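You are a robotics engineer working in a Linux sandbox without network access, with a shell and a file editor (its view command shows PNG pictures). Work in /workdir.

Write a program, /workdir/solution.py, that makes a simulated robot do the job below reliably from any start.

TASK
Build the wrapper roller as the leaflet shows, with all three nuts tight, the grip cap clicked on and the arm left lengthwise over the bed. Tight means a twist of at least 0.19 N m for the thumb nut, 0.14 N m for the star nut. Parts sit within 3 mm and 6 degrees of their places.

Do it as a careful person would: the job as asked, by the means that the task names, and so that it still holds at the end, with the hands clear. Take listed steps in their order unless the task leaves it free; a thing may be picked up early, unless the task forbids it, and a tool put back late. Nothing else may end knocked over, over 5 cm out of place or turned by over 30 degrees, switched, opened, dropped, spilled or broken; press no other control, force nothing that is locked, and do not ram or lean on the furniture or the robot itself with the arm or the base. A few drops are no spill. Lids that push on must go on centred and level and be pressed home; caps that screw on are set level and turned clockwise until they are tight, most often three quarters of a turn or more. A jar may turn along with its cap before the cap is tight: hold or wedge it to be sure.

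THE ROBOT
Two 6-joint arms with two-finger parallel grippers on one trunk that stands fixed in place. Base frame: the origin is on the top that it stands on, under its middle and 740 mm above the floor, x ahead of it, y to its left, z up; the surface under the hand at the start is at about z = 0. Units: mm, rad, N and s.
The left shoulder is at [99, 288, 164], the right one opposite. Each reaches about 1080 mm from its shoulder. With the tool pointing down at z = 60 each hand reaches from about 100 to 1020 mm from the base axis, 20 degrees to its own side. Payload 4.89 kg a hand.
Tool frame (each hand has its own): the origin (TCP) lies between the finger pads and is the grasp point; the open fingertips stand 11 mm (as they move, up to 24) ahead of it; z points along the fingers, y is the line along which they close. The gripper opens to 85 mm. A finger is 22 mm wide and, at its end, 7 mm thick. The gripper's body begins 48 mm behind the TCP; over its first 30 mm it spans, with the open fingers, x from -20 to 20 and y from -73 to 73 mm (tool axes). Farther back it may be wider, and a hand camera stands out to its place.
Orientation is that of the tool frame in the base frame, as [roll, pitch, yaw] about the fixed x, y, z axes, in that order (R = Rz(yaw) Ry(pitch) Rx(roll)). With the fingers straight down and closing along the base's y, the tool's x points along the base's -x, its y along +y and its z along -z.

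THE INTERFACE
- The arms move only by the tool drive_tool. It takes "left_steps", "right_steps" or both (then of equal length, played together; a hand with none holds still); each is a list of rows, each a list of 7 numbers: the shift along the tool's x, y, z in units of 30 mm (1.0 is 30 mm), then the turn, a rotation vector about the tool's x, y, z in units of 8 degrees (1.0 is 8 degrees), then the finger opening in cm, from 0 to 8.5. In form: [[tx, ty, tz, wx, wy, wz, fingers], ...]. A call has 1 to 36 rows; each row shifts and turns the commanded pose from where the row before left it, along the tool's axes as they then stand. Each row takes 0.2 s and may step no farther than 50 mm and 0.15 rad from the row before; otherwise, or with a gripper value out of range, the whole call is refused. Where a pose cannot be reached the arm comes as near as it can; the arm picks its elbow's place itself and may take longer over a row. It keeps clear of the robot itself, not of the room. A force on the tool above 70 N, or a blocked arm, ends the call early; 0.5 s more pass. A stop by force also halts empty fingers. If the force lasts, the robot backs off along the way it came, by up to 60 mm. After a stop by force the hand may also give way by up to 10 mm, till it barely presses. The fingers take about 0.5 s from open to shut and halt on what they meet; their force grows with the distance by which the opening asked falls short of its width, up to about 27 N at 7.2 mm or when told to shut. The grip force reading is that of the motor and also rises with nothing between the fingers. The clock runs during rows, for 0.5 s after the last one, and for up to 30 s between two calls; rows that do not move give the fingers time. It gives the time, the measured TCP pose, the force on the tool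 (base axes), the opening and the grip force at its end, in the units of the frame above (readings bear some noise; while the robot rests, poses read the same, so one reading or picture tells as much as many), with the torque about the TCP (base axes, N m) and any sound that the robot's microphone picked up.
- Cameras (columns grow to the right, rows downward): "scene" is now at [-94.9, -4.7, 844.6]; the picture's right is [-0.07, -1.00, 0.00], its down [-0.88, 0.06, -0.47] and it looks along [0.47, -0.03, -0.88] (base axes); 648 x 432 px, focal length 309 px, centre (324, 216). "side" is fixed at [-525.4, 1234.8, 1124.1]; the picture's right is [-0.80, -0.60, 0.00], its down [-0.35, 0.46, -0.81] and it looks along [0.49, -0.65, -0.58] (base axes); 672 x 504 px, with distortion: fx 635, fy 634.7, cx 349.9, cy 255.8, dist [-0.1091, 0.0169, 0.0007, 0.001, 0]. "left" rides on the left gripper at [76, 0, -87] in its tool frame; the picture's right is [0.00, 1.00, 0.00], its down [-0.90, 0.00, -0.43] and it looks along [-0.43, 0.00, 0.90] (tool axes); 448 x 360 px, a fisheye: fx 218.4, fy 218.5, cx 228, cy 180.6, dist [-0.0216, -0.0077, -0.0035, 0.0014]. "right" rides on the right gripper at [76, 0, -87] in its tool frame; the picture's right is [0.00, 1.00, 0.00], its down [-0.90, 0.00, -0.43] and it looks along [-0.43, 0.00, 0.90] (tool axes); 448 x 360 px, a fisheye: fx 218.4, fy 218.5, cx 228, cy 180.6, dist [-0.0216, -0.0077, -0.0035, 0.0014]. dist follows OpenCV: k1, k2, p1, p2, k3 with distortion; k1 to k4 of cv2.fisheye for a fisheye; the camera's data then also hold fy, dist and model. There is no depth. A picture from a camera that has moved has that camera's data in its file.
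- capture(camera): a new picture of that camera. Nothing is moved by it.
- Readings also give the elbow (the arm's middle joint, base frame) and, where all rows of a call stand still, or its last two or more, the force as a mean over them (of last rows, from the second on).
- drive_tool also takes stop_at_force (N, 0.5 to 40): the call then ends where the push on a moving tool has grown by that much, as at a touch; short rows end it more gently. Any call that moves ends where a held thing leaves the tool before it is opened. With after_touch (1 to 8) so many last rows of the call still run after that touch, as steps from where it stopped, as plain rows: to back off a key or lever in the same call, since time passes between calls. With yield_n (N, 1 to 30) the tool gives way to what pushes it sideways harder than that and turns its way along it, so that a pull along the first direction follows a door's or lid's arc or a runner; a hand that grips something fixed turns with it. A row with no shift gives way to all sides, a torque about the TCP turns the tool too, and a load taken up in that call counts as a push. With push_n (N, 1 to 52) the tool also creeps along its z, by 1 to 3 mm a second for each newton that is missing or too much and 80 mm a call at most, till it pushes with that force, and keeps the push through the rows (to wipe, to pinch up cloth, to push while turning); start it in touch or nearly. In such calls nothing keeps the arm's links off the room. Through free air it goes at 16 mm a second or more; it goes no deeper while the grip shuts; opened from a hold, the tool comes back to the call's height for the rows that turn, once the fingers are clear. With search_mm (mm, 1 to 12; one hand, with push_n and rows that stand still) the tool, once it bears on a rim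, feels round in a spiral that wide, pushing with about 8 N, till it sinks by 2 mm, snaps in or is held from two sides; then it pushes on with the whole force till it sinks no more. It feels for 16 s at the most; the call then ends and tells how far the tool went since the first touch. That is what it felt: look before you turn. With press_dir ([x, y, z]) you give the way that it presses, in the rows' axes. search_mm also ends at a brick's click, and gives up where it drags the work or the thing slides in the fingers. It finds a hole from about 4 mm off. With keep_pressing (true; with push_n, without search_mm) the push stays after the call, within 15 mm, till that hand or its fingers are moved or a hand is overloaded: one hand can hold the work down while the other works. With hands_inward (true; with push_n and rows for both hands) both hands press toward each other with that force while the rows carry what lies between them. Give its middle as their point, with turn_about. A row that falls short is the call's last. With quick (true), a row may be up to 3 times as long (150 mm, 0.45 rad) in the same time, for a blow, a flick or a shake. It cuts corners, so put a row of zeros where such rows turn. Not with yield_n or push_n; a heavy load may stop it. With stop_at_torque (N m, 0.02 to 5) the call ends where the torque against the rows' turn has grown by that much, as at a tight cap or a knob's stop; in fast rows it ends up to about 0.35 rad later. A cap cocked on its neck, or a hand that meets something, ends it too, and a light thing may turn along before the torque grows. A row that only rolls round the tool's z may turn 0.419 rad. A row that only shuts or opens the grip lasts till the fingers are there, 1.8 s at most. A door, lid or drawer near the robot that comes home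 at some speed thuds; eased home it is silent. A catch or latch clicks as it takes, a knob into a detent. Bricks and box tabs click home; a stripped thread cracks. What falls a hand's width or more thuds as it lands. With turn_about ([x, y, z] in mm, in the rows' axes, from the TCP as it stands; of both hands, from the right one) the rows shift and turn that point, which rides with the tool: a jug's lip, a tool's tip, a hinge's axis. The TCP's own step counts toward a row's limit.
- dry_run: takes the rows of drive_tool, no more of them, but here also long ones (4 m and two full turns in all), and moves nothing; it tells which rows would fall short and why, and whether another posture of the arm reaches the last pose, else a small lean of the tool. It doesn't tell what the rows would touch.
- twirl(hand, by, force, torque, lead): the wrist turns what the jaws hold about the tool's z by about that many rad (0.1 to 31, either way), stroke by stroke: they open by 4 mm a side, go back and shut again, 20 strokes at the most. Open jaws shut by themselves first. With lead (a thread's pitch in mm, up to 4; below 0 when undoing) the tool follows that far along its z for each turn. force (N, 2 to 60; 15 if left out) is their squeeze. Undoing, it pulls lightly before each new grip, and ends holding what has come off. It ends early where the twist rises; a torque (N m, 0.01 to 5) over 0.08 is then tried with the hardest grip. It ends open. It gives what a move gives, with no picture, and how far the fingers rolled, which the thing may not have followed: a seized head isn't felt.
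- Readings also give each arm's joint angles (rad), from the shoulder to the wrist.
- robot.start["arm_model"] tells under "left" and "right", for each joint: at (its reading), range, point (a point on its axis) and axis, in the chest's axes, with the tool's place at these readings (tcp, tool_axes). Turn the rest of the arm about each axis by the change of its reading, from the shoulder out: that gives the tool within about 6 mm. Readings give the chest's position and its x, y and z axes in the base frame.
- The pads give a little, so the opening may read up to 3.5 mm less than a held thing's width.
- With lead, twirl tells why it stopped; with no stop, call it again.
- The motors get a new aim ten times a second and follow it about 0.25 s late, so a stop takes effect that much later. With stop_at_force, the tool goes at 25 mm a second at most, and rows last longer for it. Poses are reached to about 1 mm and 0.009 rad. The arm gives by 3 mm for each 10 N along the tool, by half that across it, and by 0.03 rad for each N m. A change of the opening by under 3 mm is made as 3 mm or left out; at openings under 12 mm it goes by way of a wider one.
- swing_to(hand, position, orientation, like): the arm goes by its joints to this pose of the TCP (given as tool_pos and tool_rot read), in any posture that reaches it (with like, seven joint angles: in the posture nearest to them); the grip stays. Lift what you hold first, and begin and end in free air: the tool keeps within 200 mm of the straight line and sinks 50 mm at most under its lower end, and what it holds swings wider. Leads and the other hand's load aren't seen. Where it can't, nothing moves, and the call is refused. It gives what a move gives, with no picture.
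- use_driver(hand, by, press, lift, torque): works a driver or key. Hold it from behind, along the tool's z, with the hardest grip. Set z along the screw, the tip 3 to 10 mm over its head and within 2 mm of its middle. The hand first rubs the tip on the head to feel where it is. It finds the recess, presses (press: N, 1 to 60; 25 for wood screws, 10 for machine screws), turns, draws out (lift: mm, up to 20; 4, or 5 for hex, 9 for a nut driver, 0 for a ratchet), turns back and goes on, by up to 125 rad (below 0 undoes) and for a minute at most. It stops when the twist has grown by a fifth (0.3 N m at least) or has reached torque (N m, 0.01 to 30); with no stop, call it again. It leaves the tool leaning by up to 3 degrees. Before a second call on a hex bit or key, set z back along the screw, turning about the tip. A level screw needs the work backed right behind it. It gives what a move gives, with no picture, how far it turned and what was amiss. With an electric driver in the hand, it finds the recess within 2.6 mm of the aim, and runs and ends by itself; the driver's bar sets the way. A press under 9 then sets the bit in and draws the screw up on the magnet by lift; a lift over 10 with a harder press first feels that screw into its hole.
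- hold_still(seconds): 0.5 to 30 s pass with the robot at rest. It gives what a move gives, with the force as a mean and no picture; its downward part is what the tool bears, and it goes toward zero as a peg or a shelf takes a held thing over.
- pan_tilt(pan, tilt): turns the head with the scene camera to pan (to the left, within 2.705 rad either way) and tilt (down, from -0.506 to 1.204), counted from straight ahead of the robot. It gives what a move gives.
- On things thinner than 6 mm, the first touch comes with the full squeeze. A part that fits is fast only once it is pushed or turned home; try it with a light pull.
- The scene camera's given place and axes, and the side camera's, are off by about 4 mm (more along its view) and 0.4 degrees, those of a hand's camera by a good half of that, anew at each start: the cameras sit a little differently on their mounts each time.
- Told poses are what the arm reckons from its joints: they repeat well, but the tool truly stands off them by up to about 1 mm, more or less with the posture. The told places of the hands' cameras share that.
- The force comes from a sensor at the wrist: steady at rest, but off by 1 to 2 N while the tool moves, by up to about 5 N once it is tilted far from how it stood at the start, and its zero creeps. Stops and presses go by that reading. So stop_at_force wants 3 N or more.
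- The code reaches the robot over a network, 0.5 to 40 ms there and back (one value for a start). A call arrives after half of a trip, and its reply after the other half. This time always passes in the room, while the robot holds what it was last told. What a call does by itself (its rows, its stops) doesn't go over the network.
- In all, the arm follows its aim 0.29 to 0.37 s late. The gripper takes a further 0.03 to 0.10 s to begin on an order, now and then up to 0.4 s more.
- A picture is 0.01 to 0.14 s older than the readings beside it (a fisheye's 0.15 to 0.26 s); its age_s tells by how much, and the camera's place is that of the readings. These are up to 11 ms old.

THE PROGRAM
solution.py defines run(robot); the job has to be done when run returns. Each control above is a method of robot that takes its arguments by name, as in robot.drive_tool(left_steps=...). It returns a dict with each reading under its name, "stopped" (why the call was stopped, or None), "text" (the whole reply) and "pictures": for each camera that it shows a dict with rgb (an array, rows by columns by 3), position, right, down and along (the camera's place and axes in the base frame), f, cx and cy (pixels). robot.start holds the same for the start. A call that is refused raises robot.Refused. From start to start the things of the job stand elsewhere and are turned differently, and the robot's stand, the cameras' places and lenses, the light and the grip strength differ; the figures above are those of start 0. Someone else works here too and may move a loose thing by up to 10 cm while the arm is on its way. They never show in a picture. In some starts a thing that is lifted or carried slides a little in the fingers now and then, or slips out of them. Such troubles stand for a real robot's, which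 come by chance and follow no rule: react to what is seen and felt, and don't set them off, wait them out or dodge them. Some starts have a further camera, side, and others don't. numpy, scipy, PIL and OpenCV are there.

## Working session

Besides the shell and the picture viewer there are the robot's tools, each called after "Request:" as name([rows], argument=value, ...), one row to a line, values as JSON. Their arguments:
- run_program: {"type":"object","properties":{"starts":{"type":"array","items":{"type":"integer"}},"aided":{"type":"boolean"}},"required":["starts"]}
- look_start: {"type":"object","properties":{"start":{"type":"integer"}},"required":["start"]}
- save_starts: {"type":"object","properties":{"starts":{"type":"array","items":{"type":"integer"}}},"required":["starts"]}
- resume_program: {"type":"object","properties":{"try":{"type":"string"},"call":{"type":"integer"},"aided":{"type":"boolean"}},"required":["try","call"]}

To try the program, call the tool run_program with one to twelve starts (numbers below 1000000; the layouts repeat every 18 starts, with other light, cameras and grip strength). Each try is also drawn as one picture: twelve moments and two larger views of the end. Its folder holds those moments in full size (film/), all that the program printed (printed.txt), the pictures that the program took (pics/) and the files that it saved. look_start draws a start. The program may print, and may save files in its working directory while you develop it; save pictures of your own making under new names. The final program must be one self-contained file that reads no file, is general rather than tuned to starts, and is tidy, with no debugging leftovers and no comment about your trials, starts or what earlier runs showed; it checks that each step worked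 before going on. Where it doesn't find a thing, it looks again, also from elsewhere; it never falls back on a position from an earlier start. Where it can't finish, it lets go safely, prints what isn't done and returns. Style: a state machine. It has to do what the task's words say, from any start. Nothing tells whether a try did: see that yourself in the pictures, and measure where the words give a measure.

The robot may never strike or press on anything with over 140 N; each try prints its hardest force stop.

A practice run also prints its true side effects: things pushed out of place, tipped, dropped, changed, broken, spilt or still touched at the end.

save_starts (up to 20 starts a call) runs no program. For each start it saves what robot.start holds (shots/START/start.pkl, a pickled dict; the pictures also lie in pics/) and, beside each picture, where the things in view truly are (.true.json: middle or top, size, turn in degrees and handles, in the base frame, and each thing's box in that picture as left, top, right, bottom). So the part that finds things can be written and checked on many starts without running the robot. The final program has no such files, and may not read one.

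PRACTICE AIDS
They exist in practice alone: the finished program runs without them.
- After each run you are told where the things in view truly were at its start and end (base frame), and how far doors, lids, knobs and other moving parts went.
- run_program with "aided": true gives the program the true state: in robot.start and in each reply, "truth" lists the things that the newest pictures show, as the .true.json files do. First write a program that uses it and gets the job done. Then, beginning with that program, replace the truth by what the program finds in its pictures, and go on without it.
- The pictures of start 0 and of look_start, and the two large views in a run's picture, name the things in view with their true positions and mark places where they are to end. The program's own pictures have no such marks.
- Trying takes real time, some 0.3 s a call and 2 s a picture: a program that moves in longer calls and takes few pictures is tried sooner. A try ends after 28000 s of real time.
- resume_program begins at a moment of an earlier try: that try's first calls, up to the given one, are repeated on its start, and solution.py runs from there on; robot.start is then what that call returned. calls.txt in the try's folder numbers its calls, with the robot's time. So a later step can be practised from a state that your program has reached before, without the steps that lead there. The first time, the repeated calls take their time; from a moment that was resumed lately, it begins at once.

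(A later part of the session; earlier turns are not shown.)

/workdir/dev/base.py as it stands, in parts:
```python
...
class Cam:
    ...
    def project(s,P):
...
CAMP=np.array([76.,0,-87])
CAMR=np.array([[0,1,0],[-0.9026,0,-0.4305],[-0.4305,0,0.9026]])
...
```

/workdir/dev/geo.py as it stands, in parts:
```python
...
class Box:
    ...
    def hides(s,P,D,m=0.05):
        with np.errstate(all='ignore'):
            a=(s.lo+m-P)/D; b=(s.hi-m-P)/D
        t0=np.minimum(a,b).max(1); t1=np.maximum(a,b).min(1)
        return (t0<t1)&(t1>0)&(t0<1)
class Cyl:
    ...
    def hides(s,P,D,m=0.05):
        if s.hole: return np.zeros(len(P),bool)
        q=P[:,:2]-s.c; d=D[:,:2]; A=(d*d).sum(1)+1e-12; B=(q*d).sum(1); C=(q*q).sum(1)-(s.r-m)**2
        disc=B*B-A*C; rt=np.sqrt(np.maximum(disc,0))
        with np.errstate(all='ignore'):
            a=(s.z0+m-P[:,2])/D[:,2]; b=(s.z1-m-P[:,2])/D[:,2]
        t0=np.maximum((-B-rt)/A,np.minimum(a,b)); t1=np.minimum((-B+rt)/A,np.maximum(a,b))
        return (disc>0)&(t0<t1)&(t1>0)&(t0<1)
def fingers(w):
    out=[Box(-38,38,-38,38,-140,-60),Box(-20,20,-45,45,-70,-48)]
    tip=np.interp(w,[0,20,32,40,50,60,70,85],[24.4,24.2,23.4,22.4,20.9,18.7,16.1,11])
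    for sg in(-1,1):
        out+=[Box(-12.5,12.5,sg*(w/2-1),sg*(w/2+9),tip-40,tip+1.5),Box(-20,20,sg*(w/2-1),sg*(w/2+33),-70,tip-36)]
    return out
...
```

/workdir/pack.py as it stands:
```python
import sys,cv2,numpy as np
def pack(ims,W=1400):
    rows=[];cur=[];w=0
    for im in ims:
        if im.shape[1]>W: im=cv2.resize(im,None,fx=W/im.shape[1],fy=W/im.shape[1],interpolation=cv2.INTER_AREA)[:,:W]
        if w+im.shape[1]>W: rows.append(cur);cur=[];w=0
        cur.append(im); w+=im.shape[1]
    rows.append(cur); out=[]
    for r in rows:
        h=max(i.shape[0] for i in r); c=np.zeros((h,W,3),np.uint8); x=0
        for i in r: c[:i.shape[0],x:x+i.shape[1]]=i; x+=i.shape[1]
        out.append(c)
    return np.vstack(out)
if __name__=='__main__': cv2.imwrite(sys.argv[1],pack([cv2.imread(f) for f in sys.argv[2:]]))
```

Request:
run_program(starts=[0,1,2,4,11,14])

```text
start 0: the program ran to its end; ended at 15 s after 19 calls; force stops 0; side effects: none; picture: runs/006_start0/film.png
truly, at the start (base frame, mm): roller bed middle [408.0, 29.0, 30.0], turned -86.0 degrees; swing arm middle [216.0, 24.0, 61.0], turned -92.0 degrees; brass collar middle [325.0, 274.0, 4.0], turned -171.0 degrees; brass collar middle [490.0, 347.0, 4.0], turned -50.0 degrees; brass collar middle [417.0, 461.0, 4.0], turned 170.0 degrees; bearing block middle [261.0, 300.0, 13.0], turned -173.0 degrees; bearing cover middle [317.0, 399.0, 5.0], turned 28.0 degrees; bearing block middle [549.0, 383.0, 13.0], turned -52.0 degrees; bearing cover middle [256.0, 466.0, 5.0], turned -112.0 degrees; dough wiper middle [289.0, -455.0, 13.0], turned -11.0 degrees; steel drum middle [471.0, -303.0, 27.0], turned 15.0 degrees; wooden grip middle [426.0, 394.0, 38.0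], turned 149.0 degrees; thumb nut middle [251.0, -265.0, 8.0], turned 74.0 degrees; thumb nut middle [378.0, -307.0, 8.0], turned 61.0 degrees; star nut middle [183.0, -291.0, 9.0], turned -158.0 degrees; grip cap middle [235.0, 394.0, 8.0], turned 74.0 degrees
truly, at the end (base frame, mm): roller bed middle [408.0, 29.0, 30.0], turned -86.0 degrees; swing arm middle [216.0, 24.0, 61.0], turned -92.0 degrees; brass collar middle [325.0, 274.0, 4.0], turned -171.0 degrees; brass collar middle [490.0, 347.0, 4.0], turned -50.0 degrees; brass collar middle [417.0, 461.0, 4.0], turned 170.0 degrees; bearing block middle [261.0, 300.0, 13.0], turned -173.0 degrees; bearing cover middle [317.0, 399.0, 5.0], turned 28.0 degrees; bearing block middle [549.0, 383.0, 13.0], turned -52.0 degrees; bearing cover middle [256.0, 466.0, 5.0], turned -112.0 degrees; dough wiper middle [289.0, -455.0, 13.0], turned -11.0 degrees; steel drum middle [471.0, -303.0, 27.0], turned 15.0 degrees; wooden grip middle [426.0, 394.0, 38.0], turned 149.0 degrees; thumb nut middle [251.0, -265.0, 8.0], turned 74.0 degrees; thumb nut middle [378.0, -307.0, 8.0], turned 61.0 degrees; star nut middle [183.0, -291.0, 9.0], turned -158.0 degrees; grip cap middle [235.0, 394.0, 8.0], turned 74.0 degrees

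start 1: the program ran to its end; ended at 16 s after 19 calls; force stops 0; side effects: none; picture: runs/006_start1/film.png
truly, at the start (base frame, mm): roller bed middle [365.0, -122.0, 30.0], turned -86.0 degrees; swing arm middle [213.0, -161.0, 61.0], turned -90.0 degrees; brass collar middle [416.0, 218.0, 4.0], turned -31.0 degrees; brass collar middle [243.0, 164.0, 4.0], turned -163.0 degrees; brass collar middle [417.0, 150.0, 4.0], turned 119.0 degrees; bearing block middle [364.0, 170.0, 13.0], turned 127.0 degrees; bearing cover middle [481.0, 149.0, 5.0], turned 19.0 degrees; bearing block middle [82.0, 19.0, 13.0], turned 110.0 degrees; bearing cover middle [263.0, 237.0, 5.0], turned -119.0 degrees; dough wiper middle [120.0, -95.0, 13.0], turned 105.0 degrees; steel drum middle [493.0, -490.0, 27.0], turned 12.0 degrees; wooden grip middle [322.0, 348.0, 38.0], turned -172.0 degrees; thumb nut middle [286.0, -419.0, 8.0], turned 130.0 degrees; thumb nut middle [253.0, -512.0, 8.0], turned -113.0 degrees; star nut middle [314.0, -603.0, 9.0], turned 84.0 degrees; grip cap middle [143.0, 198.0, 8.0], turned 159.0 degrees
truly, at the end (base frame, mm): roller bed middle [365.0, -122.0, 30.0], turned -86.0 degrees; swing arm middle [220.0, -166.0, 61.0], turned -82.0 degrees; brass collar middle [416.0, 218.0, 4.0], turned -31.0 degrees; brass collar middle [243.0, 164.0, 4.0], turned -163.0 degrees; brass collar middle [417.0, 150.0, 4.0], turned 119.0 degrees; bearing block middle [364.0, 170.0, 13.0], turned 127.0 degrees; bearing cover middle [481.0, 149.0, 5.0], turned 19.0 degrees; bearing block middle [82.0, 19.0, 13.0], turned 110.0 degrees; bearing cover middle [263.0, 237.0, 5.0], turned -119.0 degrees; dough wiper middle [120.0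, -95.0, 13.0], turned 105.0 degrees; steel drum middle [493.0, -490.0, 27.0], turned 12.0 degrees; wooden grip middle [322.0, 348.0, 38.0], turned -172.0 degrees; thumb nut middle [286.0, -419.0, 8.0], turned 130.0 degrees; thumb nut middle [253.0, -512.0, 8.0], turned -113.0 degrees; star nut middle [314.0, -603.0, 9.0], turned 84.0 degrees; grip cap middle [143.0, 198.0, 8.0], turned 159.0 degrees

start 2: the program ran to its end; ended at 15 s after 19 calls; force stops 0; side effects: none; picture: runs/006_start2/film.png
truly, at the start (base frame, mm): roller bed middle [419.0, 27.0, 30.0], turned 87.0 degrees; swing arm middle [257.0, 104.0, 61.0], turned -94.0 degrees; brass collar middle [135.0, 288.0, 4.0], turned -68.0 degrees; brass collar middle [644.0, 293.0, 4.0], turned -80.0 degrees; brass collar middle [386.0, 288.0, 4.0], turned -95.0 degrees; bearing block middle [467.0, 282.0, 13.0], turned 82.0 degrees; bearing cover middle [512.0, 361.0, 5.0], turned -171.0 degrees; bearing block middle [252.0, 336.0, 13.0], turned 168.0 degrees; bearing cover middle [445.0, 489.0, 5.0], turned 84.0 degrees; dough wiper middle [225.0, -419.0, 13.0], turned 148.0 degrees; steel drum middle [546.0, -288.0, 27.0], turned -32.0 degrees; wooden grip middle [399.0, 364.0, 38.0], turned 95.0 degrees; thumb nut middle [426.0, -280.0, 8.0], turned -4.0 degrees; thumb nut middle [345.0, -306.0, 8.0], turned -73.0 degrees; star nut middle [375.0, -416.0, 9.0], turned 167.0 degrees; grip cap middle [195.0, 407.0, 8.0], turned 144.0 degrees
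truly, at the end (base frame, mm): roller bed middle [419.0, 27.0, 30.0], turned 87.0 degrees; swing arm middle [257.0, 104.0, 61.0], turned -94.0 degrees; brass collar middle [135.0, 288.0, 4.0], turned -68.0 degrees; brass collar middle [644.0, 293.0, 4.0], turned -80.0 degrees; brass collar middle [386.0, 288.0, 4.0], turned -95.0 degrees; bearing block middle [467.0, 282.0, 13.0], turned 82.0 degrees; bearing cover middle [512.0, 361.0, 5.0], turned -171.0 degrees; bearing block middle [252.0, 336.0, 13.0], turned 168.0 degrees; bearing cover middle [445.0, 489.0, 5.0], turned 84.0 degrees; dough wiper middle [225.0, -419.0, 13.0], turned 148.0 degrees; steel drum middle [546.0, -288.0, 27.0], turned -32.0 degrees; wooden grip middle [399.0, 364.0, 38.0], turned 95.0 degrees; thumb nut middle [426.0, -280.0, 8.0], turned -4.0 degrees; thumb nut middle [345.0, -306.0, 8.0], turned -73.0 degrees; star nut middle [375.0, -416.0, 9.0], turned 167.0 degrees; grip cap middle [195.0, 407.0, 8.0], turned 144.0 degrees

start 4: the program ran to its end; ended at 15 s after 19 calls; force stops 0; side effects: none; picture: runs/006_start4/film.png
truly, at the start (base frame, mm): roller bed middle [365.0, 76.0, 30.0], turned -92.0 degrees; swing arm middle [169.0, 100.0, 61.0], turned -96.0 degrees; brass collar middle [333.0, 571.0, 4.0], turned -61.0 degrees; brass collar middle [342.0, 482.0, 4.0], turned 109.0 degrees; brass collar middle [199.0, 303.0, 4.0], turned 168.0 degrees; bearing block middle [422.0, 313.0, 13.0], turned -28.0 degrees; bearing cover middle [569.0, 450.0, 5.0], turned 154.0 degrees; bearing block middle [404.0, 488.0, 13.0], turned 24.0 degrees; bearing cover middle [274.0, 552.0, 5.0], turned 160.0 degrees; dough wiper middle [117.0,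 -234.0, 13.0], turned 104.0 degrees; steel drum middle [461.0, -244.0, 27.0], turned 11.0 degrees; wooden grip middle [318.0, 318.0, 38.0], turned 115.0 degrees; thumb nut middle [306.0, -152.0, 8.0], turned -121.0 degrees; thumb nut middle [366.0, -219.0, 8.0], turned 83.0 degrees; star nut middle [313.0, -394.0, 9.0], turned -111.0 degrees; grip cap middle [269.0, 388.0, 8.0], turned 5.0 degrees
truly, at the end (base frame, mm): roller bed middle [365.0, 76.0, 30.0], turned -92.0 degrees; swing arm middle [169.0, 100.0, 61.0], turned -96.0 degrees; brass collar middle [333.0, 571.0, 4.0], turned -61.0 degrees; brass collar middle [342.0, 482.0, 4.0], turned 109.0 degrees; brass collar middle [199.0, 303.0, 4.0], turned 168.0 degrees; bearing block middle [422.0, 313.0, 13.0], turned -28.0 degrees; bearing cover middle [569.0, 450.0, 5.0], turned 154.0 degrees; bearing block middle [404.0, 488.0, 13.0], turned 24.0 degrees; bearing cover middle [274.0, 552.0, 5.0], turned 160.0 degrees; dough wiper middle [117.0, -234.0, 13.0], turned 104.0 degrees; steel drum middle [461.0, -244.0, 27.0], turned 11.0 degrees; wooden grip middle [318.0, 318.0, 38.0], turned 115.0 degrees; thumb nut middle [306.0, -152.0, 8.0], turned -121.0 degrees; thumb nut middle [366.0, -219.0, 8.0], turned 83.0 degrees; star nut middle [313.0, -394.0, 9.0], turned -111.0 degrees; grip cap middle [269.0, 388.0, 8.0], turned 5.0 degrees

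start 11: the program ran to its end; ended at 18 s after 19 calls; force stops 0; side effects: none; picture: runs/006_start11/film.png
truly, at the start (base frame, mm): roller bed middle [424.0, -254.0, 30.0], turned -89.0 degrees; swing arm middle [224.0, -295.0, 61.0], turned -75.0 degrees; brass collar middle [646.0, 25.0, 4.0], turned 133.0 degrees; brass collar middle [229.0, -79.0, 4.0], turned 136.0 degrees; brass collar middle [332.0, 91.0, 4.0], turned -144.0 degrees; bearing block middle [483.0, -8.0, 13.0], turned -79.0 degrees; bearing cover middle [274.0, 31.0, 5.0], turned -8.0 degrees; bearing block middle [506.0, 74.0, 13.0], turned 26.0 degrees; bearing cover middle [282.0, 147.0, 5.0], turned -73.0 degrees; dough wiper middle [257.0, -647.0, 13.0], turned 74.0 degrees; steel drum middle [540.0, -601.0, 27.0], turned -24.0 degrees; wooden grip middle [363.0, 202.0, 38.0], turned 176.0 degrees; thumb nut middle [314.0, -506.0, 8.0], turned 114.0 degrees; thumb nut middle [257.0, -496.0, 8.0], turned -81.0 degrees; star nut middle [428.0, -652.0, 9.0], turned -15.0 degrees; grip cap middle [119.0, 137.0, 8.0], turned -79.0 degrees
truly, at the end (base frame, mm): roller bed middle [424.0, -254.0, 30.0], turned -89.0 degrees; swing arm middle [224.0, -295.0, 61.0], turned -75.0 degrees; brass collar middle [646.0, 25.0, 4.0], turned 133.0 degrees; brass collar middle [229.0, -79.0, 4.0], turned 136.0 degrees; brass collar middle [332.0, 91.0, 4.0], turned -144.0 degrees; bearing block middle [483.0, -8.0, 13.0], turned -79.0 degrees; bearing cover middle [274.0, 31.0, 5.0], turned -8.0 degrees; bearing block middle [506.0, 74.0, 13.0], turned 26.0 degrees; bearing cover middle [282.0, 147.0, 5.0], turned -73.0 degrees; dough wiper middle [257.0, -647.0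, 13.0], turned 74.0 degrees; steel drum middle [540.0, -601.0, 27.0], turned -24.0 degrees; wooden grip middle [363.0, 202.0, 38.0], turned 176.0 degrees; thumb nut middle [314.0, -506.0, 8.0], turned 114.0 degrees; thumb nut middle [257.0, -496.0, 8.0], turned -81.0 degrees; star nut middle [428.0, -652.0, 9.0], turned -15.0 degrees; grip cap middle [119.0, 137.0, 8.0], turned -79.0 degrees

start 14: the program ran to its end; ended at 16 s after 19 calls; force stops 0; side effects: none; picture: runs/006_start14/film.png
truly, at the start (base frame, mm): roller bed middle [302.0, -53.0, 30.0], turned -92.0 degrees; swing arm middle [133.0, -94.0, 61.0], turned -83.0 degrees; brass collar middle [141.0, 105.0, 4.0], turned -96.0 degrees; brass collar middle [98.0, 213.0, 4.0], turned -130.0 degrees; brass collar middle [331.0, 420.0, 4.0], turned -94.0 degrees; bearing block middle [35.0, 125.0, 13.0], turned -119.0 degrees; bearing cover middle [247.0, 374.0, 5.0], turned 103.0 degrees; bearing block middle [293.0, 187.0, 13.0], turned -143.0 degrees; bearing cover middle [358.0, 277.0, 5.0], turned -54.0 degrees; dough wiper middle [283.0, -462.0, 13.0], turned -32.0 degrees; steel drum middle [429.0, -410.0, 27.0], turned 19.0 degrees; wooden grip middle [474.0, 334.0, 38.0], turned 61.0 degrees; thumb nut middle [230.0, -363.0, 8.0], turned -100.0 degrees; thumb nut middle [172.0, -324.0, 8.0], turned -135.0 degrees; star nut middle [150.0, -508.0, 9.0], turned 90.0 degrees; grip cap middle [22.0, 262.0, 8.0], turned -123.0 degrees
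truly, at the end (base frame, mm): roller bed middle [302.0, -53.0, 30.0], turned -92.0 degrees; swing arm middle [137.0, -94.0, 61.0], turned -80.0 degrees; brass collar middle [141.0, 105.0, 4.0], turned -96.0 degrees; brass collar middle [98.0, 213.0, 4.0], turned -130.0 degrees; brass collar middle [331.0, 420.0, 4.0], turned -94.0 degrees; bearing block middle [35.0, 125.0, 13.0], turned -119.0 degrees; bearing cover middle [247.0, 374.0, 5.0], turned 103.0 degrees; bearing block middle [293.0, 187.0, 13.0], turned -143.0 degrees; bearing cover middle [358.0, 277.0, 5.0], turned -54.0 degrees; dough wiper middle [283.0, -462.0, 13.0], turned -32.0 degrees; steel drum middle [429.0, -410.0, 27.0], turned 19.0 degrees; wooden grip middle [474.0, 334.0, 38.0], turned 61.0 degrees; thumb nut middle [230.0, -363.0, 8.0], turned -100.0 degrees; thumb nut middle [172.0, -324.0, 8.0], turned -135.0 degrees; star nut middle [150.0, -508.0, 9.0], turned 90.0 degrees; grip cap middle [22.0, 262.0, 8.0], turned -123.0 degrees
```

```bash
cd /workdir; cat > ortho.py <<'E'
import sys; sys.path.insert(0,'dev')
from geo import *
from pack import pack
def ortho(cam,z,x0,x1,y0,y1,s):
    X,Y=np.meshgrid(np.arange(x1,x0,-s),np.arange(y1,y0,-s),indexing='ij')
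    P=np.stack([X,Y,np.full_like(X,z,dtype=float)],-1); uv=cam.project(P).astype(np.float32)
    im=cv2.remap(cam.rgb,uv[...,0],uv[...,1],cv2.INTER_CUBIC)
    Q=(P.reshape(-1,3)-cam.pos)@cam.R.T@CAMR+CAMP; v=np.ones(len(Q),bool)
    for b in fingers(85): v&=~b.hides(Q,CAMP-Q)
    v=v.reshape(X.shape)&(np.hypot(uv[...,0]-cam.cx,uv[...,1]-cam.cy)<215)&(uv[...,1]>2)&(uv[...,1]<335)
    return im,v*np.exp(-np.hypot(X-cam.pos[0],Y-cam.pos[1])/100)
if __name__=='__main__':
    out=[]
    for st in sys.argv[1:]:
        L=pickle.load(open(f'runs/006_start{st}/log.pkl','rb'))
        r=[ortho(Cam(e['pic']),8,-100,780,-800,780,1.15) for e in L]
        k=np.argmax([w for _,w in r],0); ims=np.array([i for i,_ in r])
        out.append(np.take_along_axis(ims,k[None,...,None],0)[0][:,:,::-1])
    cv2.imwrite('v/a.png',np.vstack(out))
E
python3 ortho.py 2 14
```

```text
(no output)
```

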